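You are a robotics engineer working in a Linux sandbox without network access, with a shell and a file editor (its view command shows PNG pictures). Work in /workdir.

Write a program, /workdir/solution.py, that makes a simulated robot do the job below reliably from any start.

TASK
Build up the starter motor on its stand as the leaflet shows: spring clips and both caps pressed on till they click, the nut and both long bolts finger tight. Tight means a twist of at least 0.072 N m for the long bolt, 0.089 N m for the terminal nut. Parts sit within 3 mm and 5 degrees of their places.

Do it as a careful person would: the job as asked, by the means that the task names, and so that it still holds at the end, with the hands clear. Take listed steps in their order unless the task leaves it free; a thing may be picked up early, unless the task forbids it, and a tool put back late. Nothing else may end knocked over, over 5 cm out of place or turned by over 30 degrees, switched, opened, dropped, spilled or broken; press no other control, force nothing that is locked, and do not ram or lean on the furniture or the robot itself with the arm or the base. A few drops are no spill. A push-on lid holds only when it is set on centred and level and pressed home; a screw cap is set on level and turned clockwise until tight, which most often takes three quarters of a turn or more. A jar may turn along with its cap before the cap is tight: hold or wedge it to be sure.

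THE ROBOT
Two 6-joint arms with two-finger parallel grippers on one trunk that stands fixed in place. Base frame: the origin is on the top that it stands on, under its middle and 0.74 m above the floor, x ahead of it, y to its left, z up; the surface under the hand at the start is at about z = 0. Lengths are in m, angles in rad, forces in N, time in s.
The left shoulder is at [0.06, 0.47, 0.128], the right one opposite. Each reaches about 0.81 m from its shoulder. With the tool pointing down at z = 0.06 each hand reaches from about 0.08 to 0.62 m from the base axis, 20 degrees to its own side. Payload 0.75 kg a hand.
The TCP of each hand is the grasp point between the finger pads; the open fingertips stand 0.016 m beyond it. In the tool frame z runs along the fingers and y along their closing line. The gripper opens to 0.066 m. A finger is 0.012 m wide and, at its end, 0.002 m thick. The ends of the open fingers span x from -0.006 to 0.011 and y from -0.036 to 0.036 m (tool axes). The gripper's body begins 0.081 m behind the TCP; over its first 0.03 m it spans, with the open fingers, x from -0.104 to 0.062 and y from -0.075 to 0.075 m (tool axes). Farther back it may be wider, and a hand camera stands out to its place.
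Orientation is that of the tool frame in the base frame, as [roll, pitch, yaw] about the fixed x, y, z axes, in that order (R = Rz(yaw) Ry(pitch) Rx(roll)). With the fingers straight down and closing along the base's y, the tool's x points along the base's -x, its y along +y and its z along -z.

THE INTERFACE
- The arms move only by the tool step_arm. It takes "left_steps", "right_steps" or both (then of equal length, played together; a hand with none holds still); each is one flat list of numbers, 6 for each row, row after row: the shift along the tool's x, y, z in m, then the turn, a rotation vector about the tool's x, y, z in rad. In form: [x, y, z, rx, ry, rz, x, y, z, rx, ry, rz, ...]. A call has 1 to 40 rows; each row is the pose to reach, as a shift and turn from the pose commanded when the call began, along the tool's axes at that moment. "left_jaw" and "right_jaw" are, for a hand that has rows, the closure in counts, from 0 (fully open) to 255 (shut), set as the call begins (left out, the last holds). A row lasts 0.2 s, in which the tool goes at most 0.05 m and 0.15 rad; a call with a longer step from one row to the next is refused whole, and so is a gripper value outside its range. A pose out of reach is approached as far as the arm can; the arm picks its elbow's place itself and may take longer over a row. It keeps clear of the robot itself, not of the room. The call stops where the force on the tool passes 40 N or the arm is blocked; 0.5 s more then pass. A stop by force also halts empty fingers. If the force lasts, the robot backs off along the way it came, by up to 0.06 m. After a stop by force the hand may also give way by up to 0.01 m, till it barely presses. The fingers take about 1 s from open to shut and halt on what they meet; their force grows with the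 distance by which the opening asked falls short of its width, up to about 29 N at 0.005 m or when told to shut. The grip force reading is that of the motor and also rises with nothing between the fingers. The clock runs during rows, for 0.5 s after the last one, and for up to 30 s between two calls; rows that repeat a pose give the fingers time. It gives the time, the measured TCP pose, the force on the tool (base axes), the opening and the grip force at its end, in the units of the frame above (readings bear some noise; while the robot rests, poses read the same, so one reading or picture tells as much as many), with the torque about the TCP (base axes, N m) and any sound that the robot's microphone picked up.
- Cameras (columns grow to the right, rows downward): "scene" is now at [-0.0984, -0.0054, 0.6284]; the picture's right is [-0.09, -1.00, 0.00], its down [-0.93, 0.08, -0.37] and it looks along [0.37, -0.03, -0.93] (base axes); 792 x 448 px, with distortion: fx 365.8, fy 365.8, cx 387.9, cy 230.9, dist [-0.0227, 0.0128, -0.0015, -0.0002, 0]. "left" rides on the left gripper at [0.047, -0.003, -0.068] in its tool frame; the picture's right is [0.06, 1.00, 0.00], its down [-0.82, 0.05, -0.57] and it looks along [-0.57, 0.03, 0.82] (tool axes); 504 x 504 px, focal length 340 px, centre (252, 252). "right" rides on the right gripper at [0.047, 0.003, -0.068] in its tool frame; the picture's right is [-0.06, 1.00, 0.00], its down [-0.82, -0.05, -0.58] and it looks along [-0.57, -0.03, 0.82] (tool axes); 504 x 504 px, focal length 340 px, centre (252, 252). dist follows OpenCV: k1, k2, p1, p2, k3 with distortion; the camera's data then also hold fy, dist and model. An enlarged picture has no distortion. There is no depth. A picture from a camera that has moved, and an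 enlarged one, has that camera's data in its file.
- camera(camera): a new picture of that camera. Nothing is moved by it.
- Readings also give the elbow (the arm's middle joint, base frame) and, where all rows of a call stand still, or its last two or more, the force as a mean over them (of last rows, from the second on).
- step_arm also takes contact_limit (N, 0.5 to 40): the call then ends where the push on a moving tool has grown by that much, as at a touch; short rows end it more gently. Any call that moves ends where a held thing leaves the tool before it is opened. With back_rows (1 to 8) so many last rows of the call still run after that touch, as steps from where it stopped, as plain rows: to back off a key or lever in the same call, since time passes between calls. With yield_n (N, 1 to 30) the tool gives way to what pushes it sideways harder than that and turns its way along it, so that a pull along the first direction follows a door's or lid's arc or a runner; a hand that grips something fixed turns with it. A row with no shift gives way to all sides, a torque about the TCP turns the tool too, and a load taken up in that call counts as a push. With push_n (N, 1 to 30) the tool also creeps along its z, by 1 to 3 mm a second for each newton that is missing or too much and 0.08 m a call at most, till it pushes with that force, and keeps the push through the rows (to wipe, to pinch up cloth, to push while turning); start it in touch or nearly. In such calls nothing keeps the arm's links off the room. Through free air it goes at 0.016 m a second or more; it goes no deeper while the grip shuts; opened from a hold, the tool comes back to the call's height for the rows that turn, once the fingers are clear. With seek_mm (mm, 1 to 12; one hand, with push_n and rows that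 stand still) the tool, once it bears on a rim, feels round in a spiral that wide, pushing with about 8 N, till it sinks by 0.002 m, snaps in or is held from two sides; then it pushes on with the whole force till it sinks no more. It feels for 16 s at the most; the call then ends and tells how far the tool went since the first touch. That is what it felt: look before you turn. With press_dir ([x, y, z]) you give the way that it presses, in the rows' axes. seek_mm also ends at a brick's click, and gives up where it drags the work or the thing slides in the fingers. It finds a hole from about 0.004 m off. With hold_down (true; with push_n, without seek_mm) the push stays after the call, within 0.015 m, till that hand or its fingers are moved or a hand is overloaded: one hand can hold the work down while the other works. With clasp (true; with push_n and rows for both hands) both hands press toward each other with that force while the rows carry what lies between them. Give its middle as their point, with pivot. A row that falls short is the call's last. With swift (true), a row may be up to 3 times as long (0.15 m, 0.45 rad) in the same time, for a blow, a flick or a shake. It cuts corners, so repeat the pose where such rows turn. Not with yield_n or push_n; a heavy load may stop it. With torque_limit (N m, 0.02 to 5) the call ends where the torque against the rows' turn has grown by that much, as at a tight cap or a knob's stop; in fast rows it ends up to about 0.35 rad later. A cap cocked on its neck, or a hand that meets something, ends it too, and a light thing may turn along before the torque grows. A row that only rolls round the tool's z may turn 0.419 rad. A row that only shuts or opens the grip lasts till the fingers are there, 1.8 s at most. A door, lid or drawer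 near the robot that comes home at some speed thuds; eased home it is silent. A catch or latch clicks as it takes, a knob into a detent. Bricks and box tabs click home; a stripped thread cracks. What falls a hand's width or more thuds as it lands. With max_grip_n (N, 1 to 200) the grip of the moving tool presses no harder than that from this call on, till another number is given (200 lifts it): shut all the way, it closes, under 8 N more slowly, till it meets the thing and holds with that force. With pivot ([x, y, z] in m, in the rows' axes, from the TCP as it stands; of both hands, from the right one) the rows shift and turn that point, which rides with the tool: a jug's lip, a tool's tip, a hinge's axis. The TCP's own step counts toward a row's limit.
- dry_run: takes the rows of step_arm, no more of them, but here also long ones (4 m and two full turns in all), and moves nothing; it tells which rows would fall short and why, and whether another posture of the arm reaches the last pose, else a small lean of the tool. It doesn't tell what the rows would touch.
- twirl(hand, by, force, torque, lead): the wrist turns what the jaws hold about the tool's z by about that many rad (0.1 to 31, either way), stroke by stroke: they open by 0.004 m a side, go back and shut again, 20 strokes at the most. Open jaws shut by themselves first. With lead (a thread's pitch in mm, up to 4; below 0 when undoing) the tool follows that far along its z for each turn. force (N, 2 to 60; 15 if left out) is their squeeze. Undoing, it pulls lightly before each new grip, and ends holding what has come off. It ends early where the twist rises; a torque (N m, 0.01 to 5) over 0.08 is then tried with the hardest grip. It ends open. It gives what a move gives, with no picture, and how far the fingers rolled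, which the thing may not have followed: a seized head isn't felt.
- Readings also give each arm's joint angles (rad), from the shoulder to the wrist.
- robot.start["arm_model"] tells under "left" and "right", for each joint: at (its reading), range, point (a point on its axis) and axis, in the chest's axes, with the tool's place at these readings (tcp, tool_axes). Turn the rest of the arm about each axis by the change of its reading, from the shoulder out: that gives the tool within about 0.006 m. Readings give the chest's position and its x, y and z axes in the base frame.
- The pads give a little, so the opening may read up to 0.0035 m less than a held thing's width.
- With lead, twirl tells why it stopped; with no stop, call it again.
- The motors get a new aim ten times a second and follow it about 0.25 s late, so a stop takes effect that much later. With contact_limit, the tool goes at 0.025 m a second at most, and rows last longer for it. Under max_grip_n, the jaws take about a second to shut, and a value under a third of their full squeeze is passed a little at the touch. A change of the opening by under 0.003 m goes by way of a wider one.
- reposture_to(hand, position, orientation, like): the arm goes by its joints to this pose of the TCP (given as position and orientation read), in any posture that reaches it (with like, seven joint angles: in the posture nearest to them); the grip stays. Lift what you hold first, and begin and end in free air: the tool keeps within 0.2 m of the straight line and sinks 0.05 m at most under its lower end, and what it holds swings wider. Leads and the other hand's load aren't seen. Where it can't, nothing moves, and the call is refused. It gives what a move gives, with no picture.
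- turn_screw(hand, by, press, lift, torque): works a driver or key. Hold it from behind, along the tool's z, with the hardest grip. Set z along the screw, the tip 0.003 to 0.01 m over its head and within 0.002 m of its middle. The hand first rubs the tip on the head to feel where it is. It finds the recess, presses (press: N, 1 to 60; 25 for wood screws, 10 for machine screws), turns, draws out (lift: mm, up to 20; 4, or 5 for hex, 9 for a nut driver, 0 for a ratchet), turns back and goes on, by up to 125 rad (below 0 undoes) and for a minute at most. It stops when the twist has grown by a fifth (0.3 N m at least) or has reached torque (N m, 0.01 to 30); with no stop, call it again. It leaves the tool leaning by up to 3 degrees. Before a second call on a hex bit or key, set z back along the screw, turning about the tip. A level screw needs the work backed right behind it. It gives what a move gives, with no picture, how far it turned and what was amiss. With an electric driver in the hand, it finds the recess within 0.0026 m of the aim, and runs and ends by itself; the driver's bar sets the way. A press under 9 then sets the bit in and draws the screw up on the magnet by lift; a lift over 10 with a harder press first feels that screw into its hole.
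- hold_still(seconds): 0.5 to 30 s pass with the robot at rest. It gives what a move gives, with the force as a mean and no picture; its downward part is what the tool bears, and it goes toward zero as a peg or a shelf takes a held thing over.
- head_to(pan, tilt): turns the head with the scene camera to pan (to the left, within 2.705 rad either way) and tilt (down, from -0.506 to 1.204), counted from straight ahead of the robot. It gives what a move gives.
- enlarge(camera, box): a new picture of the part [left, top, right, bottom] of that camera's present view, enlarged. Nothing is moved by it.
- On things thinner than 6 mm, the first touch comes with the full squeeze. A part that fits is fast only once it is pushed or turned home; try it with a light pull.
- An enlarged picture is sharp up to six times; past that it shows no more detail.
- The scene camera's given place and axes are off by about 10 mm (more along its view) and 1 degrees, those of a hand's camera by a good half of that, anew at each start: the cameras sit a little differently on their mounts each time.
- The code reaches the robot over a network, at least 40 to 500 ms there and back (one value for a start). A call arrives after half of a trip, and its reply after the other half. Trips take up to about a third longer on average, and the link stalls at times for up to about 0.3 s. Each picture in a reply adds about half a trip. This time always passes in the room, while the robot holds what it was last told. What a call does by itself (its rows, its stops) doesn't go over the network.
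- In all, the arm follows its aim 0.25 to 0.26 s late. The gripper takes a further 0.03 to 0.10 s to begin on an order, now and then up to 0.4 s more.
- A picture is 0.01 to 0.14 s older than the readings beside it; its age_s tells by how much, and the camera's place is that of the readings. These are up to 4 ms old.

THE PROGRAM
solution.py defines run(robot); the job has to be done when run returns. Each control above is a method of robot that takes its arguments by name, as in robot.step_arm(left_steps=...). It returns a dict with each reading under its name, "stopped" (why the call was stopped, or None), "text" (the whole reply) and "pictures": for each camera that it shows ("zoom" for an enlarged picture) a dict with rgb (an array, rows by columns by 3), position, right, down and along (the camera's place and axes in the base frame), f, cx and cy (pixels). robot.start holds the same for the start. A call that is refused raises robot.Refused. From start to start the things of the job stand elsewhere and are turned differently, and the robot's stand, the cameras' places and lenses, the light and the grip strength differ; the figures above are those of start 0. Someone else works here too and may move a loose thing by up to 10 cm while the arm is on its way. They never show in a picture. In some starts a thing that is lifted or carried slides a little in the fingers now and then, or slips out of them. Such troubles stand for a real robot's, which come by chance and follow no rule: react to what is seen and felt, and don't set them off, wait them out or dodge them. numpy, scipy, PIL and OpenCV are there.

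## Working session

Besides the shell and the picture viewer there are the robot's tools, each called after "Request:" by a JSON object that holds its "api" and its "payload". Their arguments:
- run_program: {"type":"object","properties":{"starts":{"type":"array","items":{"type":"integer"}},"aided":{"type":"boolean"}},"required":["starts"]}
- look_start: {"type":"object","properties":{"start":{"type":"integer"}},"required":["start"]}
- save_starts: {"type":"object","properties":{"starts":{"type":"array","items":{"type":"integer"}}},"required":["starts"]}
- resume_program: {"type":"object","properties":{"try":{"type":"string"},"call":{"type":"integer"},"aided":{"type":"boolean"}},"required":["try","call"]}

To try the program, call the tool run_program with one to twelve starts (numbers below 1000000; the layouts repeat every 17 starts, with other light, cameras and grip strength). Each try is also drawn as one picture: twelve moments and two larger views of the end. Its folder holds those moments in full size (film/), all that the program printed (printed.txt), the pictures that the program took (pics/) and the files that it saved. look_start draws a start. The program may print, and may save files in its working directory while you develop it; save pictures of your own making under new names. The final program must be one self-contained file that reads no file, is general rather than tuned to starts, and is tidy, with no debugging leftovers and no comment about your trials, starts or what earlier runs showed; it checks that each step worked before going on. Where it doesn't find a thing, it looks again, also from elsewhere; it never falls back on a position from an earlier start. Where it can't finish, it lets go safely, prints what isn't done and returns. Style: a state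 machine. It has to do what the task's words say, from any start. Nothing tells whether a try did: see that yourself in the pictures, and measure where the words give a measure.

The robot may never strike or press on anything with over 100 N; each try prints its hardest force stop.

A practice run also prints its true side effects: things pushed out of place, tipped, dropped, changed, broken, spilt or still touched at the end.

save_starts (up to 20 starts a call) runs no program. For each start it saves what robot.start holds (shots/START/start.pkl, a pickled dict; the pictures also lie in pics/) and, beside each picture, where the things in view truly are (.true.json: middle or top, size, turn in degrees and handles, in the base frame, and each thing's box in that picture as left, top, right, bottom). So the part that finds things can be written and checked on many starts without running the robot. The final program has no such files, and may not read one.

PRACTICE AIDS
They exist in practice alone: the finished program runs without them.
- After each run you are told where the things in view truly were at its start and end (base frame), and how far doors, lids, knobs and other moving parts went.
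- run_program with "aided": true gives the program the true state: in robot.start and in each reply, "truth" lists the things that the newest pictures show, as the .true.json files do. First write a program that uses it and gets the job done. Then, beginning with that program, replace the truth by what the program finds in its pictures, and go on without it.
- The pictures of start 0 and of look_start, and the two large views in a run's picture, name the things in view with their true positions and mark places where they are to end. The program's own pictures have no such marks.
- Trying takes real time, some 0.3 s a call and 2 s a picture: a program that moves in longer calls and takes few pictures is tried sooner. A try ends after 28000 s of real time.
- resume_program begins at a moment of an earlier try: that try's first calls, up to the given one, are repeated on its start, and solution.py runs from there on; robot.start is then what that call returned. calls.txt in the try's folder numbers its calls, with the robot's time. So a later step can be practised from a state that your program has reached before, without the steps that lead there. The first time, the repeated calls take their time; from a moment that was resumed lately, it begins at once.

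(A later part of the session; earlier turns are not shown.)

```bash
cd /workdir && cat src/50_arm*
```

```text
# ---------------------------------------------------------------- one arm

class Trouble(Exception):
    """A step did not go as it should."""


def upright(x, y, z, yaw=0.0, lean=0.0):
    """A tool pose with the fingers down; at yaw 0 its camera looks ahead, and a lean makes it look steeper."""
    return flat(x, y, z, yaw) @ pose(turn=(0, np.pi + lean, 0))


class Arm:
    """Moves one hand to true poses.

    The readings come from the motors, so a Kalman filter learns from pictures how the true hand lies to
    them. The joints are soft and stick, so each is commanded past its aim by what it is known to trail.
    """

    BASE, ZEROS, SAG, MOUNT, PLAY = slice(0, 4), slice(4, 10), slice(10, 13), slice(13, 19), slice(19, 25)
    PLAY_SIZE = 0.0008
    STIFFNESS = np.array([43, 265, 227, 10.4, 37, 10.4])                 # N m for each rad
    TRAIL_DOUBT = np.array([1.2, 3, 2.5, 1.5, 1.5, 1.5]) / 1000
    JITTER = np.array([0.8, 1.5, 3, 1, 2, 1.5]) / 1000
    CROSSING = 75.0                                                      # the least height of a way across the table

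    def __init__(self, robot, side, room):
        self.robot, self.side, self.room = robot, side, room
        self.load, self.weight, self.foot = np.zeros((0, 3)), 0.0, np.array([0, 0, FINGERTIPS])
        model, start = robot.start["arm_model"][side], robot.start
        self.joints = [j for j, axis in enumerate(model["axis"]) if np.any(axis)]
        chest = np.eye(4)
        chest[:3, :3], chest[:3, 3] = np.transpose(start["chest axes"]), 1000 * np.array(start["chest position"])
        self.axes = np.array(model["axis"])[self.joints] @ chest[:3, :3].T
        self.axes /= np.linalg.norm(self.axes, axis=1)[:, None]
        self.pivots = apply(chest, 1000 * np.array(model["point"])[self.joints])
        self.rest, self.limits = np.array(model["at"])[self.joints], np.array(model["range"])[self.joints]
        self.q = self.rest.copy()
        self.rest_pose = self.command = self._read_pose(start)
        self.lens = inv(self.rest_pose) @ View(start["pictures"][side]).T
        self.x = np.zeros(25)
        self.P = np.diag(np.r_[2.5, 2.5, 1.5, 0.005, [0.02] * 3, [0.04] * 3, [0.004] * 3,
                               [4.0] * 3, [0.01] * 3, [self.PLAY_SIZE] * 6] ** 2)
        self.heading, self.trim = np.zeros(6), np.zeros((6, 2))
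        self.trim_doubt = self.TRAIL_DOUBT[:, None, None] ** 2 * np.eye(2)
        self.reply, self.width, self.heard = start, 1000 * start[side + "_width"], ""

    def _read_pose(self, reply):
        turn = Rotation.from_euler("xyz", reply[self.side + "_orientation"]).as_rotvec()
        return pose(1000 * np.array(reply[self.side + "_position"]), turn)

    def chain(self, q):
        """The tool pose at these joint angles, each joint's pivot, and how each joint moves the tool."""
        T, pivots, axes = np.eye(4), [], []
        for axis, pivot, turn in zip(self.axes, self.pivots, q - self.rest):
            pivots.append(apply(T, pivot))
            axes.append(T[:3, :3] @ axis)
            step = pose(turn=axis * turn)
            step[:3, 3] = pivot - step[:3, :3] @ pivot
            T = T @ step
        T, pivots, axes = T @ self.rest_pose, np.array(pivots), np.array(axes)
        return T, pivots, np.c_[np.cross(axes, T[:3, 3] - pivots), axes].T

    def solve(self, T, q):
        """The joint angles near q that give this pose by the plain chain, or None."""
        for _ in range(25):
            now, _, J = self.chain(q)
            error = np.r_[T[:3, 3] - now[:3, 3], rotvec(T @ inv(now))]
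            if np.abs(error[:3]).max() < 0.005 and np.abs(error[3:]).max() < 2e-5:
                return q
            step = np.linalg.lstsq(J, error, rcond=None)[0]
            q = q + step * min(1.0, 0.4 / np.abs(step).max())
        return None

    def loads(self, q):
        """How hard the arm's weight bears on shoulder, elbow and wrist, each about 1 at full stretch."""
        T, pivots, J = self.chain(q)
        out = np.cross(J[3:, 1], (0, 0, 1))
        upper, fore, hand = np.diff(np.vstack([pivots[[1, 2, 4]], T[:3, 3]]) @ out)
        return np.array([(1.3 * upper + fore + 0.3 * hand) / 500, (fore + 0.3 * hand) / 300, hand / 200])

    def _slack(self, q, x):
        slack = x[self.ZEROS] + x[self.PLAY]
        slack[[1, 2, 4]] += x[self.SAG] * self.loads(q)
        return slack

    def _base(self, x):
        return flat(180, 0) @ flat(*x[self.BASE]) @ flat(-180, 0)

    def tool_at(self, q, x=None):
        x = self.x if x is None else x
        return self._base(x) @ self.chain(q + self._slack(q, x))[0]

    def mount(self, x=None):
        error = (self.x if x is None else x)[self.MOUNT]
        return self.lens @ pose(error[:3], error[3:])

    @property
    def tool(self):
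        return self.tool_at(self.q)

    def joints_for(self, T, q=None):
        """The readings at which the tool truly stands at T, or None where it cannot."""
        q = self.q if q is None else q
        bent = self.solve(inv(self._base(self.x)) @ T, q + self._slack(q, self.x))
        if bent is None:
            return None
        found = bent - self._slack(bent, self.x)
        spare = lambda a: np.minimum(a - self.limits[:, 0], self.limits[:, 1] - a)
        return found if (spare(found) > np.minimum(0.05, spare(q) - 0.01)).all() else None

    def reach(self, T):
        """The readings for a pose anywhere on the table, with the elbow up, or None."""
        q = np.array([0, 0, 1.5, 0, 1.6, 0])
        bearing = lambda U: np.arctan2(*(apply(U, (0, 0, -200)) - self.pivots[0])[1::-1])
        q[0] = wrap(bearing(T) - bearing(self.chain(q)[0])) * np.sign(self.axes[0, 2])
        U, _, J = self.chain(q)
        q[5] = np.clip(wrap(yaw_of(T @ inv(U))) * np.sign(J[5, 5]), -2.9, 2.9)
        return self.joints_for(T, q)

    def _sensitivity(self, predict):
        T = predict(self.x)
        return T, np.array([twist(inv(T) @ predict(self.x + d)) * 1e5 for d in np.eye(25) * 1e-5]).T

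    def _camera_at(self, x):
        return self.tool_at(self.q, x) @ self.mount(x)

    def camera_doubt(self):
        """The camera's pose, and its covariance in the camera's own axes."""
        T, H = self._sensitivity(self._camera_at)
        return T, H @ self.P @ H.T

    def _learn(self, predict, seen, cov):
        before = self.x.copy()
        for _ in range(3):
            T, H = self._sensitivity(predict)
            gain = self.P @ H.T @ np.linalg.inv(H @ self.P @ H.T + cov)
            self.x = before + gain @ (twist(inv(T) @ seen) + H @ (self.x - before))
        self.P = self.P - gain @ H @ self.P
        self.P = (self.P + self.P.T) / 2

    def learn_camera(self, seen, cov):
        self._learn(self._camera_at, seen, cov + spread(0.08, 0.08, 0.08, 0.03, 0.03, 0.03))

    def learn_mount(self, seen, cov):
        self._learn(self.mount, seen, cov + spread(0.1, 0.1, 0.1, 0.05, 0.05, 0.05))

    def _note(self, reading):
        q = self.solve(reading, self.q)
        keep = np.ones(25)
        keep[self.PLAY] = np.exp(-np.abs(q - self.q).max() / 0.3)
        self.x = self.x * keep
        self.P = self.P * np.outer(keep, keep) + np.diag((1 - keep ** 2) * self.PLAY_SIZE ** 2)
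        keep = np.exp(-np.abs(q - self.q)[:5].max() / 1.5)
        self.trim = self.trim * keep
        self.trim_doubt = self.trim_doubt * keep ** 2 + (1 - keep ** 2) * self.TRAIL_DOUBT[:, None, None] ** 2 * np.eye(2)
        self.q = q

    def take(self, reply):
        """Takes in the readings of a reply."""
        self.reply, self.width = reply, 1000 * reply[self.side + "_width"]
        self.heard += "".join(re.findall(r"heard:(.*)", reply["text"]))
        reading = self._read_pose(reply)
        if np.abs(np.array(reply[self.side + "_joint angles"])[self.joints] - self.q).max() > 0.5:
            self.q = np.array(reply[self.side + "_joint angles"])[self.joints]
            self.x[self.PLAY] = 0
        self._note(reading)
        if reply["stopped"]:
            self.command = reading
        return reply

    def picture(self, box=None):
        """A view from the hand's camera, of the whole field or enlarged."""
        if box is None:
            picture = self.robot.camera(camera=self.side)["pictures"][self.side]
        else:
            picture = self.robot.enlarge(camera=self.side, box=box)["pictures"]["zoom"]
        view = View(picture)
        self._note(view.T @ inv(self.lens))
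        view.T = self._camera_at(self.x)
        return view

    def lag(self, q, heading, push=0.0):
        """How far each joint's command has to lead it, moving the given way (0: amid its dead band)
        and pushing down with so many N."""
        load = self.loads(q)[0]
        droop = np.array([0, 6 - 24 * load, -4, 0, 0, 0]) / 1000 + self.trim[:, 0]
        friction = np.array([2.2, 6 + 13.5 * abs(load), 5.5, 1.5, 3.3, 2.5]) / 1000 + self.trim[:, 1]
        T, _, J = self.chain(q + self._slack(q, self.x))
        lever = T[:3, :3] @ self.load.mean(0) if len(self.load) else np.zeros(3)
        rise = J[2] + np.cross(J[3:].T, lever)[:, 2]
        return droop + friction * heading + (self.weight - push) * rise / 1000 / self.STIFFNESS

    def learn_lag(self, aim, moved):
        """Learns from where the joints that were moved through free air have come to rest."""
        for j in np.flatnonzero(moved):
            h, doubt = np.array([1, self.heading[j]]), self.trim_doubt[j]
            gain = doubt @ h / (h @ doubt @ h + self.JITTER[j] ** 2)
            self.trim[j] += gain * np.clip(aim[j] - self.q[j], -4 * self.TRAIL_DOUBT[j], 4 * self.TRAIL_DOUBT[j])
            self.trim_doubt[j] += (0.2 * self.TRAIL_DOUBT[j]) ** 2 * np.eye(2) - np.outer(gain, h @ doubt)

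    def send(self, commands, jaw=None, **options):
        """Plays a list of commanded poses, one a row, with further rows where a step is too long."""
        rows, last = [], self.command
        for T in commands:
            step = twist(inv(last) @ T)
            n = int(max(np.linalg.norm(step[:3]) / 48, np.linalg.norm(step[3:]) / 0.145)) + 1
            rows += [last @ pose(step[:3] * i / n, step[3:] * i / n) for i in range(1, n + 1)]
            last = T
        if jaw is not None:
            options[self.side + "_jaw"] = int(round(np.clip(255 * (1 - jaw / OPEN), 0, 255)))
        while rows:
            steps = np.array([twist(inv(self.command) @ T) for T in rows[:40]])
            sudden = np.flatnonzero(np.linalg.norm(np.diff(steps[:, 3:], axis=0), axis=1) > 0.149)
            n = sudden[0] + 1 if len(sudden) else len(steps)
            options[self.side + "_steps"] = (steps[:n] * (0.001, 0.001, 0.001, 1, 1, 1)).ravel().tolist()
            reply = self.robot.step_arm(**options)
            self.command, rows = rows[n - 1], rows[n:]
            self.take(reply)
            if reply["stopped"] or "out of reach" in reply["text"]:
                self.regain_command()
                raise Trouble(f"the {self.side} arm stopped short: {reply['stopped'] or 'out of reach'}")

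    def regain_command(self):
        """Gives the arm a known commanded pose again, where it stands."""
        T = self.chain(self.q + self.lag(self.q, np.zeros(6)))[0]
        turn = Rotation.from_matrix(T[:3, :3]).as_euler("xyz")
        self.heading = np.zeros(6)
        with suppress(self.robot.Refused):
            reply = self.robot.reposture_to(hand=self.side, position=(T[:3, 3] / 1000).tolist(), orientation=turn.tolist(),
                                            like=list(self.reply[self.side + "_joint angles"]))
            self.command = T
            self.take(reply)

    def line(self, goals, pace=40.0, q=None):
        """Joint angles along straight lines through the goals, pace mm apart."""
        q = self.q if q is None else q
        last, path = self.tool_at(q), []
        for goal in goals:
            shift, turn = goal[:3, 3] - last[:3, 3], rotvec(goal @ inv(last))
            n = int(max(np.linalg.norm(shift) / pace, np.linalg.norm(turn) / min(0.12, pace / 150))) + 1
            for i in range(1, n + 1):
                T = pose(last[:3, 3] + shift * i / n, turn * i / n)
                T[:3, :3] = T[:3, :3] @ last[:3, :3]
                q = self.joints_for(T, q)
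                if q is None:
                    raise Trouble(f"the {self.side} hand cannot reach a pose")
                path.append(q)
            last = goal
        return path

    def swing(self, start, end):
        """Joint angles that go evenly from start to end, a row apart."""
        poses = [self.chain(start + (end - start) * t)[0] for t in np.linspace(0, 1, 7)]
        steps = np.array([twist(inv(a) @ b) for a, b in zip(poses, poses[1:])])
        n = int(6 * max(np.linalg.norm(steps[:, :3], axis=1).max() / 44, np.linalg.norm(steps[:, 3:], axis=1).max() / 0.135)) + 1
        return [start + (end - start) * i / n for i in range(1, n + 1)]

    def gap(self, q, hand, without=()):
        """How near the arm, the given points of its hand and its load come to anything."""
        T, pivots, _ = self.chain(q + self._slack(q, self.x))
        base = self._base(self.x)
        joints = np.vstack([pivots[2:5], apply(T, (0, 0, -130))])
        links = np.vstack([np.linspace(a, b, 6) for a, b in zip(joints, joints[1:])])
        points = apply(base @ T, np.vstack([hand, self.load]))
        return min(self.room.gap(points, without), self.room.gap(apply(base, links), (self.side, *without)) - 25)

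    def raised(self, q, height, pace=42):
        """The way straight up from q to this height, or as far as the arm gets."""
        T, path = self.tool_at(q), []
        for z in np.linspace(T[2, 3], height, int(max(height - T[2, 3], 0) / pace + 1.99))[1:]:
            q = self.joints_for(flat(0, 0, z - T[2, 3]) @ T, q)
            if q is None or q[2] < 0.3:
                break
            path.append(q)
        return path

    def route(self, end, width):
        """The lowest clear way to the joint angles end: up, across and down."""
        hand = hand_points(max(width, self.width))
        gap = lambda q: self.gap(q, hand, (self.side,))
        levels = np.maximum([self.tool[2, 3], self.tool_at(end)[2, 3]], self.CROSSING + self.foot[2])
        if np.abs(end - self.q).max() < 0.1:
            levels = [self.tool[2, 3], self.tool_at(end)[2, 3]]
        tightest = min(gap(self.q), gap(end), 0) - 5
        for margin, detour in ((12, False), (12, True), (5, False), (5, True), (0, False), (tightest, False)):
            for height in [min(levels)] + list(np.arange(max(levels), 400, 20)):
                up, down = self.raised(self.q, height), self.raised(end, height)
                stops = [(up or [self.q])[-1], (down or [end])[-1]]
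                if detour:
                    middle = self.reach(upright(200, np.sign(self.pivots[0, 1]) * 230, np.clip(height, 150, 300)))
                    stops[1:1] = [np.r_[middle[:5], stop[5]] for stop in stops]
                across = [q for a, b in zip(stops, stops[1:]) for q in self.swing(a, b)]
                finer = [(a + b) / 2 for a, b in zip(stops[:1] + across, across)]
                if all(gap(q) > margin for q in stops[:1] + across + finer):
                    return up + across + (down[-2::-1] + [end] if down else [])
        raise Trouble(f"the {self.side} hand finds no clear way")

    def follow(self, path, rest=1, jaw=None, push=None, **options):
        """Leads each joint along the path by what it trails. With a push (N) it is to touch something."""
        start = last = self.q
        commands = []
        for q in path:
            moving = np.abs(q - last) > 0.0007
            self.heading = np.where(moving, np.sign(q - last), self.heading)
            last = np.where(moving, q, last)
            commands.append(self.chain(q + self.lag(q, self.heading))[0])
        if push:
            commands += [self.chain(q + self.lag(q, self.heading, force))[0] for force in np.linspace(0, push, int(push / 3) + 2)[1:]]
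        self.send(commands + commands[-1:] * rest, jaw, **options)
        log("follow", self, start, path, push, rest, last != start)
        if push is None and rest:
            self.learn_lag(path[-1], last != start)

    def move(self, *goals, pace=40.0, **options):
        """Goes through the true poses in straight lines."""
        path = self.line(goals, pace)
        if max(abs(q[1] - self.q[1]) for q in path) < 0.01:
            self.heading[1], path = 0, [self.without_shoulder(q) for q in path]
        self.follow(path, **options)

    def without_shoulder(self, q):
        """The shoulder sticks most, so the other joints stand in for a small turn of it, at the cost of a slight lean."""
        T, _, J = self.chain(q + self._slack(q, self.x))
        J = np.vstack([J[:3] + np.cross(J[3:].T, T[:3, :3] @ self.foot).T, 20 * J[3:]])
        turn = self.q[1] - q[1]
        return q + np.insert(np.linalg.lstsq(np.delete(J, 1, 1), -J[:, 1] * turn, rcond=None)[0], 1, turn)

    def travel(self, goal, jaw=None, rest=2):
        """Goes to a pose by a clear way."""
        end = self.reach(goal)
        if end is None:
            raise Trouble(f"the {self.side} hand cannot reach a pose")
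        self.follow(self.route(end, jaw or 0), rest, jaw)

    def rise(self, height):
        """Goes straight up by so much, or as far as the arm gets."""
        top = self.tool[2, 3] + height
        self.follow(self.raised(self.q, top, 12) or [self.q], rest=2)

    def settle(self, goal, within=0.6):
        """Corrects the foot's place sideways, at about the height that it has."""
        for _ in range(2):
            miss = self.miss(goal)
            if np.hypot(*miss[:2]) < within:
                break
            self.move(flat(0, 0, -np.clip(miss[2], -1.5, 1.5)) @ goal, pace=10)

    def relax(self, jaw=None, rows=1):
        """Stops pushing, without moving."""
        self.heading = np.zeros(6)
        self.send([self.chain(self.q + self.lag(self.q, self.heading))[0]] * rows, jaw)

    def roll(self, angle, pace, **options):
        """Turns the wrist alone, so many rad a row; tells whether it went all the way."""
        turns = np.linspace(0, angle, int(abs(angle) / pace) + 2)[1:]
        rows = np.c_[np.zeros((len(turns), 5)), turns].ravel().tolist()
        reply = self.robot.step_arm(**{self.side + "_steps": rows}, **options)
        self.command = self.command @ flat(0, 0, 0, angle)
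        self.take(reply)
        if reply["stopped"] or "out of reach" in reply["text"]:
            self.regain_command()
            return False
        return True

    def objections(self, path):
        """Which of these joint angles the robot's own guard would not let the arm reach."""
        lead_in = [self.q + (path[0] - self.q) * t for t in (0.25, 0.5, 0.75)]
        steps = np.array([twist(inv(self.command) @ self.chain(q)[0]) for q in lead_in + list(path)])
        rows = (steps * (0.001, 0.001, 0.001, 1, 1, 1)).ravel().tolist()
        answer = self.robot.dry_run(**{self.side + "_steps": rows})["text"]
        short = re.search(r"fall short: row ([\d, ]+)", answer)
        log("guard", self, answer)
        return [int(row) - 4 for row in re.findall(r"\d+", short[1]) if int(row) >= 4] if short else []

    def miss(self, goal):
        """How far the foot of the hand or its load is from where it would be with the tool at goal."""
        return apply(goal, self.foot) - apply(self.tool, self.foot)
```

```bash
cd /workdir && cat src/55_table* src/58_hand*
```

```text
# ---------------------------------------------------------------- what lies where

@dataclass(eq=False)
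class Part:
    kind: Kind
    T: np.ndarray


class Table:
    """Keeps track of the stand, of the parts on it and of the loose ones."""

    def __init__(self, robot):
        self.robot, self.room = robot, Room()
        self.stand, self.rack, self.fitted, self.loose = None, None, {}, []
        self.correction, self.eye = np.eye(4), None
        self.room.put("table", np.eye(4), [(0, 0, 900, 900, 0, 0)])
        self.room.put("pole", np.eye(4), [(0, 0, 0, 0, 50, 47), (0, 0, 27, 27, 8, 64), (0, 0, 0, 0, 33, 100), (0, 0, 23, 23, 0, 120),
                                          *((0.36 * (150 - z), 0, 0, 0, 23, z) for z in range(150, 600, 30))])
        for side, y in (("left", 470), ("right", -470)):
            self.room.put(side, flat(60, y), [(0, 0, 0, 0, 106, 9), (0, 0, 0, 0, 66, 80), (0, 0, 0, 0, 42, 430), (-120, 0, 40, 40, 15, 80)])

    def put(self, part, T):
        part.T = T
        self.room.put(part, flat(*T[:3, 3], yaw_of(T)), part.kind.blocks)

    def forget(self, part):
        self.room.things.pop(part, None)
        self.loose = [other for other in self.loose if other is not part]

    def base_of(self, step):
        """The fitted part that gives this step's part its place."""
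        return next((part for part in self.fitted.values() if part.kind is step.on), None)

    def seat(self, step):
        base = self.base_of(step).T if step.on else self.stand
        return flat(*base[:3, 3], yaw_of(base)) @ flat(*step.seat)

    def screens(self, part, but=None):
        """The things near a part that may hide some of it."""
        things = [(other.kind.shape, other.T) for other in [*self.loose, *self.fitted.values()] if other not in (part, but)]
        things += [(STAND, self.stand), (RACK, self.rack)]
        return [(shape, T, -0.2) for shape, T in things if np.linalg.norm((T - part.T)[:2, 3]) < 130]

    def motor(self):
        """The stand with all that is fitted to it, as one shape in the stand's frame."""
        shape = Shape()
        shape.add(STAND, np.eye(4))
        for part in self.fitted.values():
            shape.add(part.kind.shape, inv(self.stand) @ part.T)
        return shape

    def overview(self):
        """The whole picture of the head's camera, and enlarged ones of the table's left and right half."""
        views = [View(self.robot.camera(camera="scene")["pictures"]["scene"])]
        for xs, ys in (((-70, 470), (-100, 430)), ((-70, 480), (100, -440))):
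            corners = views[0].project([(x, y, 0) for x in xs for y in ys])
            box = np.clip([corners.min(0), corners.max(0)], 0, views[0].size).astype(int)
            views.append(View(self.robot.enlarge(camera="scene", box=box.ravel().tolist())["pictures"]["zoom"]))
        for view in views:
            view.T = self.correction @ view.T
        self.eye = views[0].T[:3, 3]
        return views

    def correct(self, views, T):
        self.correction = T @ self.correction
        for view in views:
            view.T = T @ view.T

    def find_stand(self, views):
        """Finds the stand, and by it and the robot's own feet how the head's camera truly sits."""
        fits = []
        for at in patches(views[0], (0.61, 0.1, -0.43), 70, 4)[:2]:
            for guess in (flat(at[0] + 10, at[1] + 20, z) for z in (-15, 15)):
                cov = carried(spread(10, 10, 18, 1, 1, 1), inv(guess) @ views[0].T) + spread(18, 18, 0.1, 0.01, 0.01, 4)
                fit = locate(views[1:], STAND, guess, cov, turns=np.radians(range(-21, 22, 3)))
                fits.append(refine(views[1:], STAND, fit.T, fit.T, cov, reaches=(3, 2, 1.5)))
        fit = max(fits, key=lambda fit: fit.score, default=None)
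        if fit is None or fit.score < 0.45:
            raise Trouble("the stand is not to be seen")
        stand = flat(*fit.T[:2, 3], 0, yaw_of(fit.T))
        self.correct(views, stand @ inv(fit.T))
        feet = locate(views[1:], FEET, np.eye(4), spread(12, 12, 1, 0.2, 0.2, 1.2), turns=np.radians(range(-3, 4)), tries=5)
        if feet.score < 0.3:
            raise Trouble("the robot's feet are not to be seen")
        shift = inv(flat(*feet.T[:2, 3], 0, yaw_of(feet.T)))
        self.correct(views, shift)
        self.stand = shift @ stand
        self.room.put("stand", self.stand, [(0, -20, 70, 95, 0, 10), (-4, 0, 41, 37, 9, 58), (0, 0, 0, 0, 37, 81.5),
                                            (0, 0, 43, 0, 7.5, 81.5), (0, -71.2, 0, 0, 22, 141), (0, -45, 0, 10, 20, 81),
                                            (*BIG_STUD, 0, 0, 4, 162), (*SMALL_STUD, 0, 0, 4, 151)])

    def find_leaflet(self, view):
        """The leaflet is white and leans back from its lower edge."""
        red, blue, light = view.tint.transpose(2, 0, 1)
        white = ((light > -0.05) & (red > 0.1) & (red < 0.3) & (blue > -0.05)).astype(np.uint8)
        _, labels, stats, middles = cv2.connectedComponentsWithStats(white)
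        for n in np.argsort(-stats[1:, cv2.CC_STAT_AREA])[:4] + 1:
            x, y, _ = view.on_level(middles[n], 100)
            if x > 300 and abs(y) < 350:
                columns = np.flatnonzero((labels == n).any(0))
                lowest = len(labels) - 1 - (labels == n)[::-1].argmax(0)[columns]
                slope, row = siegelslopes(lowest, columns)
                along = columns[np.abs(row + slope * columns - lowest) < 2.5]
                a, b = (view.on_level((column, row + slope * column), 0) for column in along[[0, -1]])
                T = flat(*(a + b)[:2] / 2, 0, np.arctan2(b[0] - a[0], a[1] - b[1]))
                half = np.linalg.norm(b - a) / 2 + 5
                self.room.put("leaflet", T, [(0.58 * z + 60, 0, 65, half, 0, z + 10) for z in range(0, 300, 20)])
                return

    def find_rack(self, view):
        """Finds the wooden rack that holds the armature and the bolts."""
        self.room.things.pop("rack", None)
        fits = [locate([view], RACK, flat(*at[:2]), spread(15, 15, 1, 0.3, 0.3, 8), turns=np.radians(range(-90, 90, 6)))
                for at in patches(view, (0.4, -0.12, -0.5), 45, 40)[:3]]
        fit = max(fits, key=lambda fit: fit.score, default=None)
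        if fit is None or fit.score < 0.25:
            raise Trouble("the rack is not to be seen")
        self.rack = flat(*fit.T[:2, 3], 0, wrap(yaw_of(fit.T), np.pi))
        self.room.put("rack", self.rack, [(0, 0, 32, 75, 0, 54)])

    def find_in_rack(self, view, wanted):
        self.find_rack(view)
        for kind, at, least in RACK_HOLES:
            if kind in wanted:
                hole = self.rack @ flat(*at)
                fit = locate([view], kind.shape, hole, spread(1.5, 1.5, 1, 0.5, 0.5, 10), [(RACK, self.rack, 0)], kind.turns(15), tries=6)
                if fit.score > least:
                    self.add(kind, fit.T, wanted)

    def add(self, kind, T, wanted):
        self.loose.append(Part(kind, T))
        self.put(self.loose[-1], T)
        wanted.remove(kind)

    def sightings(self, view, kind, count):
        """Where parts of this kind seem to stand in one view, each with how well it fits."""
        found = []
        places = [at for at in patches(view, kind.tint, kind.radius, 0.6 * kind.height)[:80]
                  if not self.room.screens(at, view.T[:3, 3])]
        for at in places[:count + 4]:
            off = 2 + kind.radius / 4
            fit = locate([view], kind.shape, flat(*at[:2]), spread(off, off, 1, 0.4, 0.4, 10), turns=kind.turns(10), tries=4)
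            share, tint = silhouette(view, kind.shape, fit.T)
            merit = fit.score + share - 0.4 * np.linalg.norm((tint - kind.tint) / (0.3, 0.2, 1.5))
            if fit.score > 0.35 and share > 0.5 and merit > 0.9:
                found.append((merit, kind, fit.T))
        return found

    def find_loose(self, views, wanted):
        """Finds the wanted parts, the large ones first, and strikes them from that list."""
        for large in (True, False):
            kinds = {kind for kind in wanted if (kind.radius >= 20) == large and not kind.lean}
            found = [one for view in views for kind in kinds for one in self.sightings(view, kind, wanted.count(kind))]
            for merit, kind, T in sorted(found, key=lambda one: -one[0]):
                if kind in wanted and self.room.gap(T[None, :3, 3] + (0, 0, 3), ("table",)) > 0.3 * kind.radius:
                    self.add(kind, flat(*T[:2, 3], 0, yaw_of(T)), wanted)

    def survey(self, wanted):
        """Looks over the table anew; parts that are hidden now are kept. Gives the wanted kinds that are missing."""
        views, wanted = self.overview(), list(wanted)
        if self.stand is None:
            self.find_stand(views)
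        known = self.loose
        for part in known:
            self.forget(part)
        self.find_leaflet(views[0])
        self.find_in_rack(views[2], wanted)
        self.find_loose(views[1:], wanted)
        for part in known:
            if part.kind in wanted and all(np.linalg.norm((part.T - other.T)[:3, 3]) > 10 for other in self.loose):
                self.add(part.kind, part.T, wanted)
        return wanted

    def free_places(self, side):
        """Places on one side of the table in plain view of the head, the roomiest first."""
        places = [np.array([x, side * y, 0.0]) for x in range(20, 340, 20) for y in range(140, 340, 20)]
        shown = [at for at in places if not self.room.screens(at + (0, 0, 5), self.eye)]
        return sorted(shown, key=lambda at: 0.03 * np.hypot(at[0] - 150, at[1] - side * 230) - self.room.gap(at[None], ("table",)))


# ---------------------------------------------------------------- one hand, its camera and what it holds

class Hand(Arm):
    """An arm that looks at things and holds a part; hold is that part's pose in the tool frame."""

    def __init__(self, robot, side, table):
        super().__init__(robot, side, table.room)
        self.table, self.sign = table, 1 if side == "left" else -1
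        self.part = self.hold = self.gripped = self.span = None
        self.calibrated = False
        self.parking = upright(210, 330 * self.sign, 290, -0.6 * self.sign)

    def park(self):
        if np.linalg.norm(self.miss(self.parking)) > 40:
            self.travel(self.parking, rest=0)

    def facing(self, point, distance, yaw, lean):
        """The tool pose from which the camera sees a point a little above its picture's middle."""
        T = upright(0, 0, 0, yaw, lean)
        T[:3, 3] = point - apply(T @ self.lens, (0, -0.15 * distance, distance))
        return T

    def screens(self):
        """What the hand itself hides from its camera."""
        held = [(self.part.kind.shape, self.tool @ self.hold, 0.8)] if self.part else []
        return [(fingers(self.width), self.tool, 1.2 if self.calibrated else 6)] + held

    def sight(self, view, shape, T, cov, others=(), turns=(0,), least=0.3):
        """Finds a thing that is expected at T and learns from it where the camera is. Gives its pose or None."""
        view.T, doubt = self.camera_doubt()
        doubt = carried(doubt + spread(0.4, 0.4, 0.4, 0.15, 0.15, 0.15), inv(T) @ view.T)
        fit = locate([view], shape, T, cov + doubt, self.screens() + list(others), turns)
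        log("sight", self, view, shape, fit, self.screens() + list(others))
        if fit.score < least:
            return None
        expected, before = fit.prior if cov[5, 5] > 0.01 else T, inv(view.T) @ fit.seen
        self.learn_camera(expected @ inv(before), carried(fit.doubt + cov, before))
        view.T = self.camera_doubt()[0]
        return blend(expected, cov, view.T @ before, fit.doubt)

    def sight_motor(self, view, others=()):
        turns = (0,) if self.calibrated else (-0.04, 0, 0.04)
        return self.sight(view, self.table.motor(), self.table.stand, spread(*[0.03] * 6), others, turns) is not None

    def sight_fingers(self, view):
        """Learns from the fingers how the camera sits on the hand."""
        view.T = self.mount()
        fit = locate([view], fingers(self.width), np.eye(4), carried(self.P[self.MOUNT, self.MOUNT], view.T))
        log("fingers", self, view, fingers(self.width), fit, ())
        if fit.score > 0.4:
            self.learn_mount(inv(fit.seen) @ view.T, carried(fit.doubt, inv(view.T)))

    def sight_held(self, view):
        """Finds the held part between the fingers, where it was gripped or has slid to."""
        view.T, shape = self.mount(), self.part.kind.shape
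        pinch = inv(self.gripped) @ pose((self.part.kind.across, 0, FINGERTIPS - 2))
        firm, slid = carried(spread(1, 0.7, 1, 0.7, 1, 0.8), pinch), carried(spread(2.5, 0.8, 2.5, 2.5, 6, 2), pinch)
        others = [(fingers(self.width), np.eye(4), 0.6), (self.table.motor(), inv(self.tool) @ self.table.stand, 0)]
        fits = [locate([view], shape, self.hold, cov, others) for cov in (firm, slid)]
        fit = fits[fits[1].score > fits[0].score + 0.04]
        log("held", self, view, shape, fit, others[:1])
        if fit.score < 0.3:
            return False
        shift = twist(inv(self.gripped) @ fit.seen)
        odd = shift @ np.linalg.solve(firm + fit.doubt, shift)
        self.carry(self.part, blend(self.gripped, firm if odd < 25 else slid, fit.seen, fit.doubt))
        log("hold", self, odd, inv(self.gripped) @ self.hold)
        return True

    def calibrate(self):
        """Looks at the motor from several sides."""
        top = max([81] + [part.T[2, 3] + part.kind.height for part in self.table.fitted.values()])
        middle, seen = apply(self.table.stand, (0, -15, top - 10)), 0
        for yaw, lean, distance in ((0, 0.1, 300), (1.5, 0.1, 260), (1.3, -0.35, 260), (-1.0, 0.3, 250), (2.4, 0.1, 240),
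                                    (0.6, -0.3, 200), (0.2, -0.1, 170), (1.6, -0.1, 170)):
            goal = self.facing(middle, distance, -self.sign * yaw, lean)
            q = self.reach(goal)
            if seen < 5 and q is not None and self.gap(q, hand_points(OPEN)) > 12:
                self.travel(goal, OPEN)
                view = self.picture()
                if seen in (0, 3):
                    self.sight_fingers(view)
                seen += self.sight_motor(view)
        if seen < 3:
            raise Trouble(f"the {self.side} hand does not see the stand")
        self.calibrated = True

    def carry(self, part, hold=None):
        """Notes what the hand holds, and how."""
        self.part, self.hold = part, hold
        self.load = apply(hold, part.kind.shape.outside()) if part else np.zeros((0, 3))
        self.weight, self.foot = (part.kind.weight, hold[:3, 3]) if part else (0.0, np.array([0, 0, FINGERTIPS]))

    def shut_on(self, kind, width):
        self.span = width
        self.relax(jaw=0)
        log("grasped", self, self.width)
        if not self.holds:
            raise Trouble(f"the fingers missed the {kind.name}")

    @property
    def holds(self):
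        """Whether the fingers are as far apart as what they were shut on is wide."""
        return -4.5 < self.width - self.span < 3 and self.width > 0.4

    def check_held(self, view):
        if not self.holds or not self.sight_held(view):
            raise Trouble(f"the {self.part.kind.name} is no longer in the hand")

    @property
    def clicked(self):
        return "snap" in self.heard or "click" in self.heard

    def clearance(self, goal, opening, without=()):
        """The room that the hand has at a pose and on its way down to it; None if it cannot get there."""
        ways = [self.reach(flat(0, 0, rise) @ goal) for rise in (0, 15, 35)]
        if any(q is None for q in ways):
            return None
        return min(self.gap(q, hand_points(opening), ("table", *without)) for q in ways) - 0.3 * abs(ways[0][5])

    def lower(self, goal):
        """Goes down to a pose in free air, the last of it slowly and without turning back."""
        for rise, pace in ((12, 12), (4, 4)):
            if self.tool[2, 3] > goal[2, 3] + rise + 3:
                self.move(flat(0, 0, rise) @ goal, pace=pace)
        self.move(goal, pace=3)
        log("lowered", self, self.miss(goal))

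    def let_go(self, spare):
        """Stops pushing and opens the fingers by so much."""
        if self.part:
            self.relax()
            self.table.put(self.part, self.tool @ self.hold)
            self.carry(None)
        self.relax(jaw=self.width + spare)

    @property
    def twist_felt(self):
        """The torque against a clockwise turn, less the wrist's own friction."""
        return self.reply[self.side + "_wrist_torque"][2] - 0.04

    def roll_range(self, q):
        """The widest range of the wrist's angle in which the hand keeps clear of the robot."""
        angles = np.linspace(-2.7, 2.7, 28)
        barred = angles[self.objections([np.r_[q[:5], angle] for angle in angles])]
        bounds = np.r_[-3.3, barred, 3.3]
        widest = np.diff(bounds).argmax()
        return bounds[widest] + 0.35, bounds[widest + 1] - 0.35
```

```bash
cd /workdir && cat src/60_job*
```

```text
# ---------------------------------------------------------------- the job

class Job:
    """A state machine: each state is a method that does one thing, checks it and names the next state."""

    ATTEMPTS = 8

    def __init__(self, robot):
        self.robot, self.table = robot, Table(robot)
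        self.hands = {side: Hand(robot, side, self.table) for side in ("left", "right")}
        self.todo, self.failures = list(STEPS), 0
        self.hand = self.hands["left"]
        self.part = self.grip = self.hole = self.turn = self.level = self.aim = self.misses = None

    @property
    def step(self):
        return self.todo[0]

    def run(self, state):
        while state:
            checkpoint(self, state)
            try:
                state = state()
            except (Trouble, self.robot.Refused, np.linalg.LinAlgError) as trouble:
                log("trouble", self, trouble)
                print(f"Trouble: {trouble}.")
                self.failures += 1
                state = None if self.failures > self.ATTEMPTS + 2 else self.recover
        print("Not done: " + ", ".join(step.kind.name for step in self.todo) if self.todo else "The motor is built up.")

    # ------------------------------------------------------------ finding and taking a part

    def prepare(self):
        self.robot.head_to(pan=0, tilt=1.2)
        self.table.room.put("unseen", np.eye(4), [(200, 0, 300, 450, 0, 200)])
        for hand in self.hands.values():
            hand.regain_command()
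            hand.park()
        del self.table.room.things["unseen"]
        return self.survey

    def survey(self):
        for hand in self.hands.values():
            hand.park()
        missing = self.table.survey([step.kind for step in self.todo])
        log("survey", self, missing)
        return self.choose

    def use(self, hand):
        """Makes this hand the working one, with the other one out of its way."""
        if self.hand is not hand:
            self.hand.park()
        self.hand = hand
        if not hand.calibrated:
            hand.calibrate()

    def choose(self):
        """Takes the part for the next step, and the hand on its side unless the other one gets at it far better."""
        if not self.todo:
            return self.finish
        parts = [part for part in self.table.loose if part.kind is self.step.kind]
        if not parts:
            raise Trouble(f"the {self.step.kind.name} is not to be seen")
        self.part = max(parts, key=lambda part: self.table.room.gap(part.T[None, :3, 3] + (0, 0, 10), (part, "table")))
        near, far = sorted(self.hands.values(), key=lambda hand: -hand.sign * self.part.T[1, 3])
        merit = self.best_grip(near)[0] if abs(self.part.T[1, 3]) < 120 else np.inf
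        self.use(far if merit < 8 and self.best_grip(far)[0] > merit + 4 else near)
        return self.approach

    def best_turn(self, hand, hold):
        """How well, and turned which way, the hand can set the part on its seat if it holds it so."""
        step, seat, ranked = self.step, self.table.seat(self.step), []
        for turn in np.radians(range(0, 360, step.kind.period if step.kind.period >= 180 else 30)):
            goal = seat @ flat(0, 0, 0, turn) @ inv(hold)
            facing = np.arctan2(-goal[1, 0], -goal[0, 0]) - yaw_of(self.table.stand)
            off = min([abs(wrap(facing - aim)) for aim in np.radians(step.aims)], default=0)
            q = hand.reach(flat(0, 0, step.entry + 15) @ goal) if off < 0.6 else None
            if q is not None and q[2] > 0.4:
                room = hand.gap(q, hand_points(OPEN / 2), [*self.table.fitted.values(), "stand"])
                ranked.append((min(room, 15) / 5 - 5 * off - abs(q[5]) - abs(q[3]), turn))
        return max(ranked, default=None)

    def best_grip(self, hand):
        """The grip that leaves the hand most room at the part and, if it can be had, serves at the seat; with its merit."""
        ranked, best = [], (-np.inf, None)
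        for grip in self.part.kind.grips():
            room = hand.clearance(self.part.T @ grip.T, grip.opening, (self.part,))
            if room is not None:
                ranked.append((min(room, 8 + room / 10) - 10 * abs(grip.lean) + (grip.opening - grip.width) / 5, grip))
        for merit, grip in sorted(ranked, key=lambda one: -one[0])[:30]:
            if merit > best[0]:
                grip.final = grip.final and self.best_turn(hand, inv(grip.T)) is not None
                merit -= 0 if grip.final else np.inf if self.part.kind.lean else 6
            if merit > best[0] and not hand.objections([hand.reach(flat(0, 0, rise) @ self.part.T @ grip.T) for rise in (35, 0)]):
                best = merit, grip
        return best

    def approach(self):
        """Goes over the part and finds it with the hand's camera."""
        hand, part, kind = self.hand, self.part, self.part.kind
        doubt = spread(3, 3, 0.7, 1.5, 1.5, 8) if part.T[2, 3] > 2 else spread(3, 3, 0.25, 0.1, 0.1, 8)
        for _ in range(3):
            merit, self.grip = self.best_grip(hand)
            if self.grip is None:
                raise Trouble(f"the {kind.name} is out of reach")
            log("grips", self, merit, np.degrees(self.grip.lean), self.grip.opening, self.grip.final)
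            hand.travel(flat(0, 0, max(40, kind.height - kind.tips + 10)) @ part.T @ self.grip.T, self.grip.opening)
            before = part.T
            seen = hand.sight(hand.picture(), kind.shape, part.T, doubt, self.table.screens(part), kind.turns(10), least=0.42)
            if seen is None:
                self.table.forget(part)
                raise Trouble(f"the {kind.name} is not where it was")
            turn = wrap(yaw_of(seen) - yaw_of(before), np.radians(kind.period)) if kind.period else 0
            self.table.put(part, seen @ flat(0, 0, 0, wrap(yaw_of(before) + turn - yaw_of(seen))))
            log("part", self, before, part.T)
            if abs(turn) < 0.25 and np.linalg.norm((part.T - before)[:2, 3]) < 6:
                return self.grasp
        raise Trouble(f"the {kind.name} is not clearly seen")

    def grasp(self):
        hand, part, grip = self.hand, self.part, self.grip
        hand.lower(part.T @ grip.T)
        hand.shut_on(part.kind, grip.width)
        hand.gripped = inv(hand.tool) @ part.T
        hand.gripped[1, 3] = inv(grip.T)[1, 3]
        hand.carry(part, hand.gripped)
        self.table.forget(part)
        if part.kind.lean and part.T[2, 3] < 10:
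            self.hole = part.T[:3, 3]
        hand.rise(self.step.entry + 10 if part.T[2, 3] > 10 else 65 if part.kind.lean else 30)
        hand.check_held(hand.picture())
        if grip.final:
            return self.bring
        self.failures += 1
        return self.set_down

    def set_down(self):
        """Sets the held part down where it can be taken anew: at a free place or, if it cannot stand, in its hole of the rack."""
        hand, part, kind = self.hand, self.part, self.part.kind
        places = [self.hole] if kind.lean else self.table.free_places(hand.sign)[:6]
        stands = [flat(*at, turn) for at in places for turn in np.radians(range(0, 360, 30))]
        stand = max(stands, key=lambda T: hand.clearance(T @ inv(hand.hold), hand.span + 10) or -99)
        hand.travel(flat(0, 0, 65 if kind.lean else 20) @ stand @ inv(hand.hold))
        hand.check_held(hand.picture())
        goal = stand @ inv(hand.hold)
        hand.lower(flat(0, 0, 2) @ goal)
        hand.move(flat(0, 0, -1) @ goal, pace=3, push=2)
        hand.let_go(10)
        self.table.put(part, flat(*part.T[:2, 3], stand[2, 3], yaw_of(part.T)))
        self.table.loose.append(part)
        hand.rise(max(35, kind.height - kind.tips + 10))
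        return self.finish if self.failures > self.ATTEMPTS else self.approach

    # ------------------------------------------------------------ fitting it

    def goal(self, rise=0.0):
        """The tool pose that has the held part so far over its seat."""
        return flat(*self.aim, rise) @ self.table.seat(self.step) @ flat(0, 0, 0, self.turn) @ inv(self.hand.hold)

    def height(self):
        """How far over its seat the held part is."""
        return -self.hand.miss(self.goal())[2]

    def bring(self):
        """Carries the part over its seat, turned the way that suits the hand best."""
        best = self.best_turn(self.hand, self.hand.hold)
        if best is None:
            raise Trouble(f"the place of the {self.step.kind.name} is out of reach")
        self.turn, self.level, self.misses, self.aim = best[1], self.step.entry, [], np.zeros(2)
        self.hand.travel(self.goal(self.level + 8))
        self.hand.heard = ""
        return self.align

    def align(self):
        """Lines the part up with its seat by what the camera shows of both."""
        hand, base = self.hand, self.table.base_of(self.step)
        for _ in range(3):
            view = hand.picture()
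            hand.check_held(view)
            hand.sight_motor(view)
            if base:
                seen = hand.sight(view, base.kind.shape, base.T, spread(0.3, 0.3, 0.1, 0.1, 0.1, 0.4), self.table.screens(base))
                if seen is not None:
                    self.table.put(base, flat(*seen[:2, 3], base.T[2, 3], yaw_of(seen)))
            goal = self.goal(self.level + 4)
            off, turn = hand.miss(goal), rotvec(goal @ inv(hand.tool))
            log("align", self, off, np.degrees(turn))
            if np.hypot(*off[:2]) < 2.5 and abs(off[2]) < 6 and np.linalg.norm(turn) < 0.035:
                break
            hand.move(goal, pace=4)
        return self.insert

    def insert(self):
        """Lowers the part by stages, and stops where it does not follow."""
        hand, step = self.hand, self.step
        above, first = self.goal(self.level + 2), max(self.level - 4.5, step.proud)
        hand.move(above, pace=3)
        hand.settle(above)
        log("entry", self, hand.miss(above))
        for rise in np.linspace(first, step.proud, int((first - step.proud) / 7 + 1.9)):
            last = rise <= step.proud
            hand.move(self.goal(rise), pace=3.5, push=0)
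            log("stage", self, rise, hand.miss(self.goal(rise)))
            if (1.2 if last else 2.8) < self.height() - rise < 6.5:
                hand.move(self.goal(rise), pace=3, push=3)
                log("pushed", self, rise, hand.miss(self.goal(rise)))
            if self.height() > rise + (step.drop if last else 2.8):
                return self.back_off
        if not hand.holds:
            raise Trouble(f"the {step.kind.name} is no longer in the hand")
        return self.press if step.click else self.release

    def back_off(self):
        """The part bears on a rim: lifts it off, and aims where the opening most likely is."""
        hand, step = self.hand, self.step
        self.misses.append(self.aim - hand.miss(self.goal())[:2])
        if len(self.misses) > 7:
            raise Trouble(f"the {step.kind.name} does not go in")
        self.level = self.height() if self.height() < step.entry - 10 else max(self.height(), step.entry)
        places = np.mgrid[-2:2.1:0.2, -2:2.1:0.2].reshape(2, -1).T
        chance = np.exp(-0.5 * (places ** 2).sum(1) / 0.7 ** 2)
        for miss in self.misses:
            chance *= 1 - 0.8 * np.exp(-0.5 * ((places - miss) ** 2).sum(1) / 0.5 ** 2)
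        self.aim = places[chance.argmax()]
        log("missed", self, self.misses[-1], self.height(), self.aim)
        hand.move(self.goal(self.level + 4), pace=3)
        return self.align

    def press(self):
        """Presses the part home, ever harder, till it clicks."""
        hand = self.hand
        for force in (5, 8, 11, 14, 18, 23):
            if hand.clicked:
                break
            hand.move(flat(0, 0, -1) @ hand.tool, pace=3, push=force)
            log("pressed", self, force, hand.miss(self.goal()), hand.width, hand.heard)
        if not hand.clicked:
            hand.relax()
            pressed = self.height()
            hand.move(flat(0, 0, 8) @ hand.tool, pace=3, push=0)
            log("pulled", self, pressed, self.height())
            if self.height() > min(pressed, 2) + 2:
                return self.back_off
        return self.release

    def release(self):
        kind = self.part.kind
        self.hand.let_go(10)
        self.hand.rise(max(35, kind.height - kind.tips + 10))
        return self.verify

    def offset(self, T):
        """How far a pose of the part lies beside its place and above it, and its lean and turn in degrees."""
        step = self.step
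        U = inv(self.table.seat(step)) @ T
        turn = wrap(yaw_of(U), np.radians(step.kind.period)) if step.kind.period >= 180 else 0
        return np.hypot(*U[:2, 3]), U[2, 3], np.degrees(tilt_of(U)), np.degrees(abs(turn))

    def accept(self, seen):
        """If the part is seen in its place, notes it there and names the next state."""
        step, seat = self.step, self.table.seat(self.step)
        aside, above, lean, turn = self.offset(seen)
        if aside < 2.5 and -3.5 < above < 2.8 + step.proud * (not step.click) and lean < 4.5 and turn < 4.5:
            self.table.forget(self.part)
            self.table.put(self.part, flat(*(seat[:2, 3] + np.clip((seen - seat)[:2, 3], -1.2, 1.2)), seat[2, 3], yaw_of(seen)))
            return self.tighten if step.torque else self.book
        return None

    def verify(self):
        """Looks whether the part has stayed where the hand left it, and whether that is its place."""
        hand, part, step = self.hand, self.part, self.step
        view = hand.picture()
        hand.sight_motor(view, [(part.kind.shape, part.T, 1.5)])
        expected = flat(*self.table.seat(step)[:3, 3] + (0, 0, step.proud * (not step.click)), yaw_of(part.T))
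        seen = hand.sight(view, part.kind.shape, expected, spread(0.6, 0.6, 2.5, 1, 1, 2), self.table.screens(part), least=0.4)
        log("verify", self, self.table.seat(step), part.T, seen)
        return seen is not None and self.accept(seen) or self.inspect

    def tighten(self):
        """Screws the part down, stroke by stroke, with the hand on its axis."""
        hand, part, step, kind = self.hand, self.part, self.step, self.step.kind
        goals = [part.T @ upright(0, 0, step.proud + kind.tips + FINGERTIPS + 1, turn) for turn in np.radians(HEXAGON)]
        ways = [(q, goal) for goal in goals if (q := hand.reach(goal)) is not None]
        if not ways:
            raise Trouble(f"the {kind.name} is out of reach")
        first, last = hand.roll_range(ways[0][0])
        log("range", self, first, last)
        q, goal = min(ways, key=lambda way: (way[0][5] < first, way[0][5]))
        hand.travel(flat(0, 0, 25) @ goal, kind.width + 9)
        hand.lower(goal)
        rolled, tight = 0.0, False
        while not tight:
            if rolled > 60:
                raise Trouble(f"the {kind.name} does not get tight")
            aim = flat(0, 0, -min(step.proud, rolled * step.pitch / 2 / np.pi)) @ goal @ flat(0, 0, 0, hand.q[5] - q[5])
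            if np.linalg.norm(hand.miss(aim)) > 1.6:
                hand.move(aim, pace=3)
            hand.shut_on(kind, kind.width)
            if rolled == 0:
                hand.move(hand.tool, push=2)
            start = hand.q[5]
            tight = not hand.roll(last - start, 0.27, torque_limit=0.11) and self.wrench()
            rolled += max(hand.q[5] - start, 0.5)
            log("rolled", self, rolled, hand.miss(goal), hand.twist_felt * 100)
            hand.let_go(10)
            if not tight:
                hand.roll(-np.floor((hand.q[5] - first) / (np.pi / 3)) * np.pi / 3, 0.41)
        hand.rise(30)
        return self.check_tight

    def wrench(self):
        """Turns on by small steps; tells whether the twist rose well over what counts as tight."""
        hand, most = self.hand, 0.0
        for _ in range(10):
            hand.roll(0.02, 0.02)
            most = max(most, hand.twist_felt)
            log("twisted", self, 100 * hand.twist_felt, hand.width)
            if most > self.step.torque + 0.07:
                break
        return most > self.step.torque + 0.035

    def check_tight(self):
        """A part that is tight has gone all the way down its thread."""
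        hand, part = self.hand, self.part
        view = hand.picture()
        hand.sight_motor(view, [(part.kind.shape, part.T, 1.5)])
        seen = hand.sight(view, part.kind.shape, part.T, spread(0.4, 0.4, 2.5, 0.5, 0.5, 8), self.table.screens(part), part.kind.turns(10))
        log("verify", self, self.table.seat(self.step), part.T, seen)
        if seen is None or self.offset(seen)[1] > 3:
            raise Trouble(f"the {part.kind.name} is not screwed down")
        self.table.put(part, flat(*part.T[:3, 3], yaw_of(seen)))
        return self.book

    def book(self):
        self.table.fitted[self.todo.pop(0)] = self.part
        self.part, self.failures = None, 0
        return self.choose

    def finish(self):
        for hand in self.hands.values():
            hand.park()

    # ------------------------------------------------------------ after trouble

    def recover(self):
        """Gets the hand clear, and takes the step up again from a state that fits."""
        hand, spent = self.hand, self.failures > self.ATTEMPTS
        if self.table.stand is None or not self.todo:
            return None if spent else self.prepare
        at_motor = np.linalg.norm((hand.tool - self.table.stand)[:2, 3]) < 110
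        if hand.part and hand.holds:
            hand.rise(np.clip(self.step.entry + 10 - self.height(), 10, 150) if at_motor and self.misses is not None else 20)
            anew = not self.grip.final or self.failures % 2 == 0 and not hand.part.kind.lean
            return self.set_down if spent or anew else self.bring
        hand.carry(None)
        if self.part not in self.table.loose:
            self.table.forget(self.part)
        hand.picture()
        hand.let_go(12)
        hand.rise(50)
        hand.picture()
        return self.finish if spent else self.inspect if at_motor and self.part else self.survey

    def inspect(self):
        """Looks at the seat from two sides. A part that sits askew there is taken again."""
        hand, part, step = self.hand, self.part, self.step
        seat, views = self.table.seat(step), []
        inward = np.radians(step.aims[0]) + yaw_of(self.table.stand) if step.aims else -hand.sign * 1.2
        for turn in (0.6, -0.6, 0, 1.3, -1.3):
            goal = hand.facing(apply(seat, (0, 0, part.kind.height)), 150, inward + turn, -0.15)
            q = hand.reach(goal)
            if len(views) < 2 and q is not None and hand.gap(q, hand_points(OPEN)) > 8:
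                hand.travel(goal, OPEN)
                views.append(hand.picture())
                hand.sight_motor(views[-1])
        others = self.table.screens(Part(part.kind, seat), part)
        fits = [locate(views, part.kind.shape, seat @ flat(0, 0, rise), doubt, others, part.kind.turns(15), tries=5)
                for rise, doubt in ((step.proud, spread(0.8, 0.8, 3, 1.5, 1.5, 5)), (min(step.entry, 8), spread(3, 3, 5, 10, 10, 8)))
                if views]
        for fit in fits:
            log("inspected", self, fit.score, fit.count, inv(seat) @ fit.T)
        fit = max(fits, key=lambda fit: fit.score - 0.05 * (fit is not fits[0]), default=None)
        if fit is None or fit.score < 0.4:
            self.table.forget(part)
            return self.survey
        self.table.put(part, fit.T)
        return (hand.clicked or not step.click) and self.accept(fit.T) or self.approach
```

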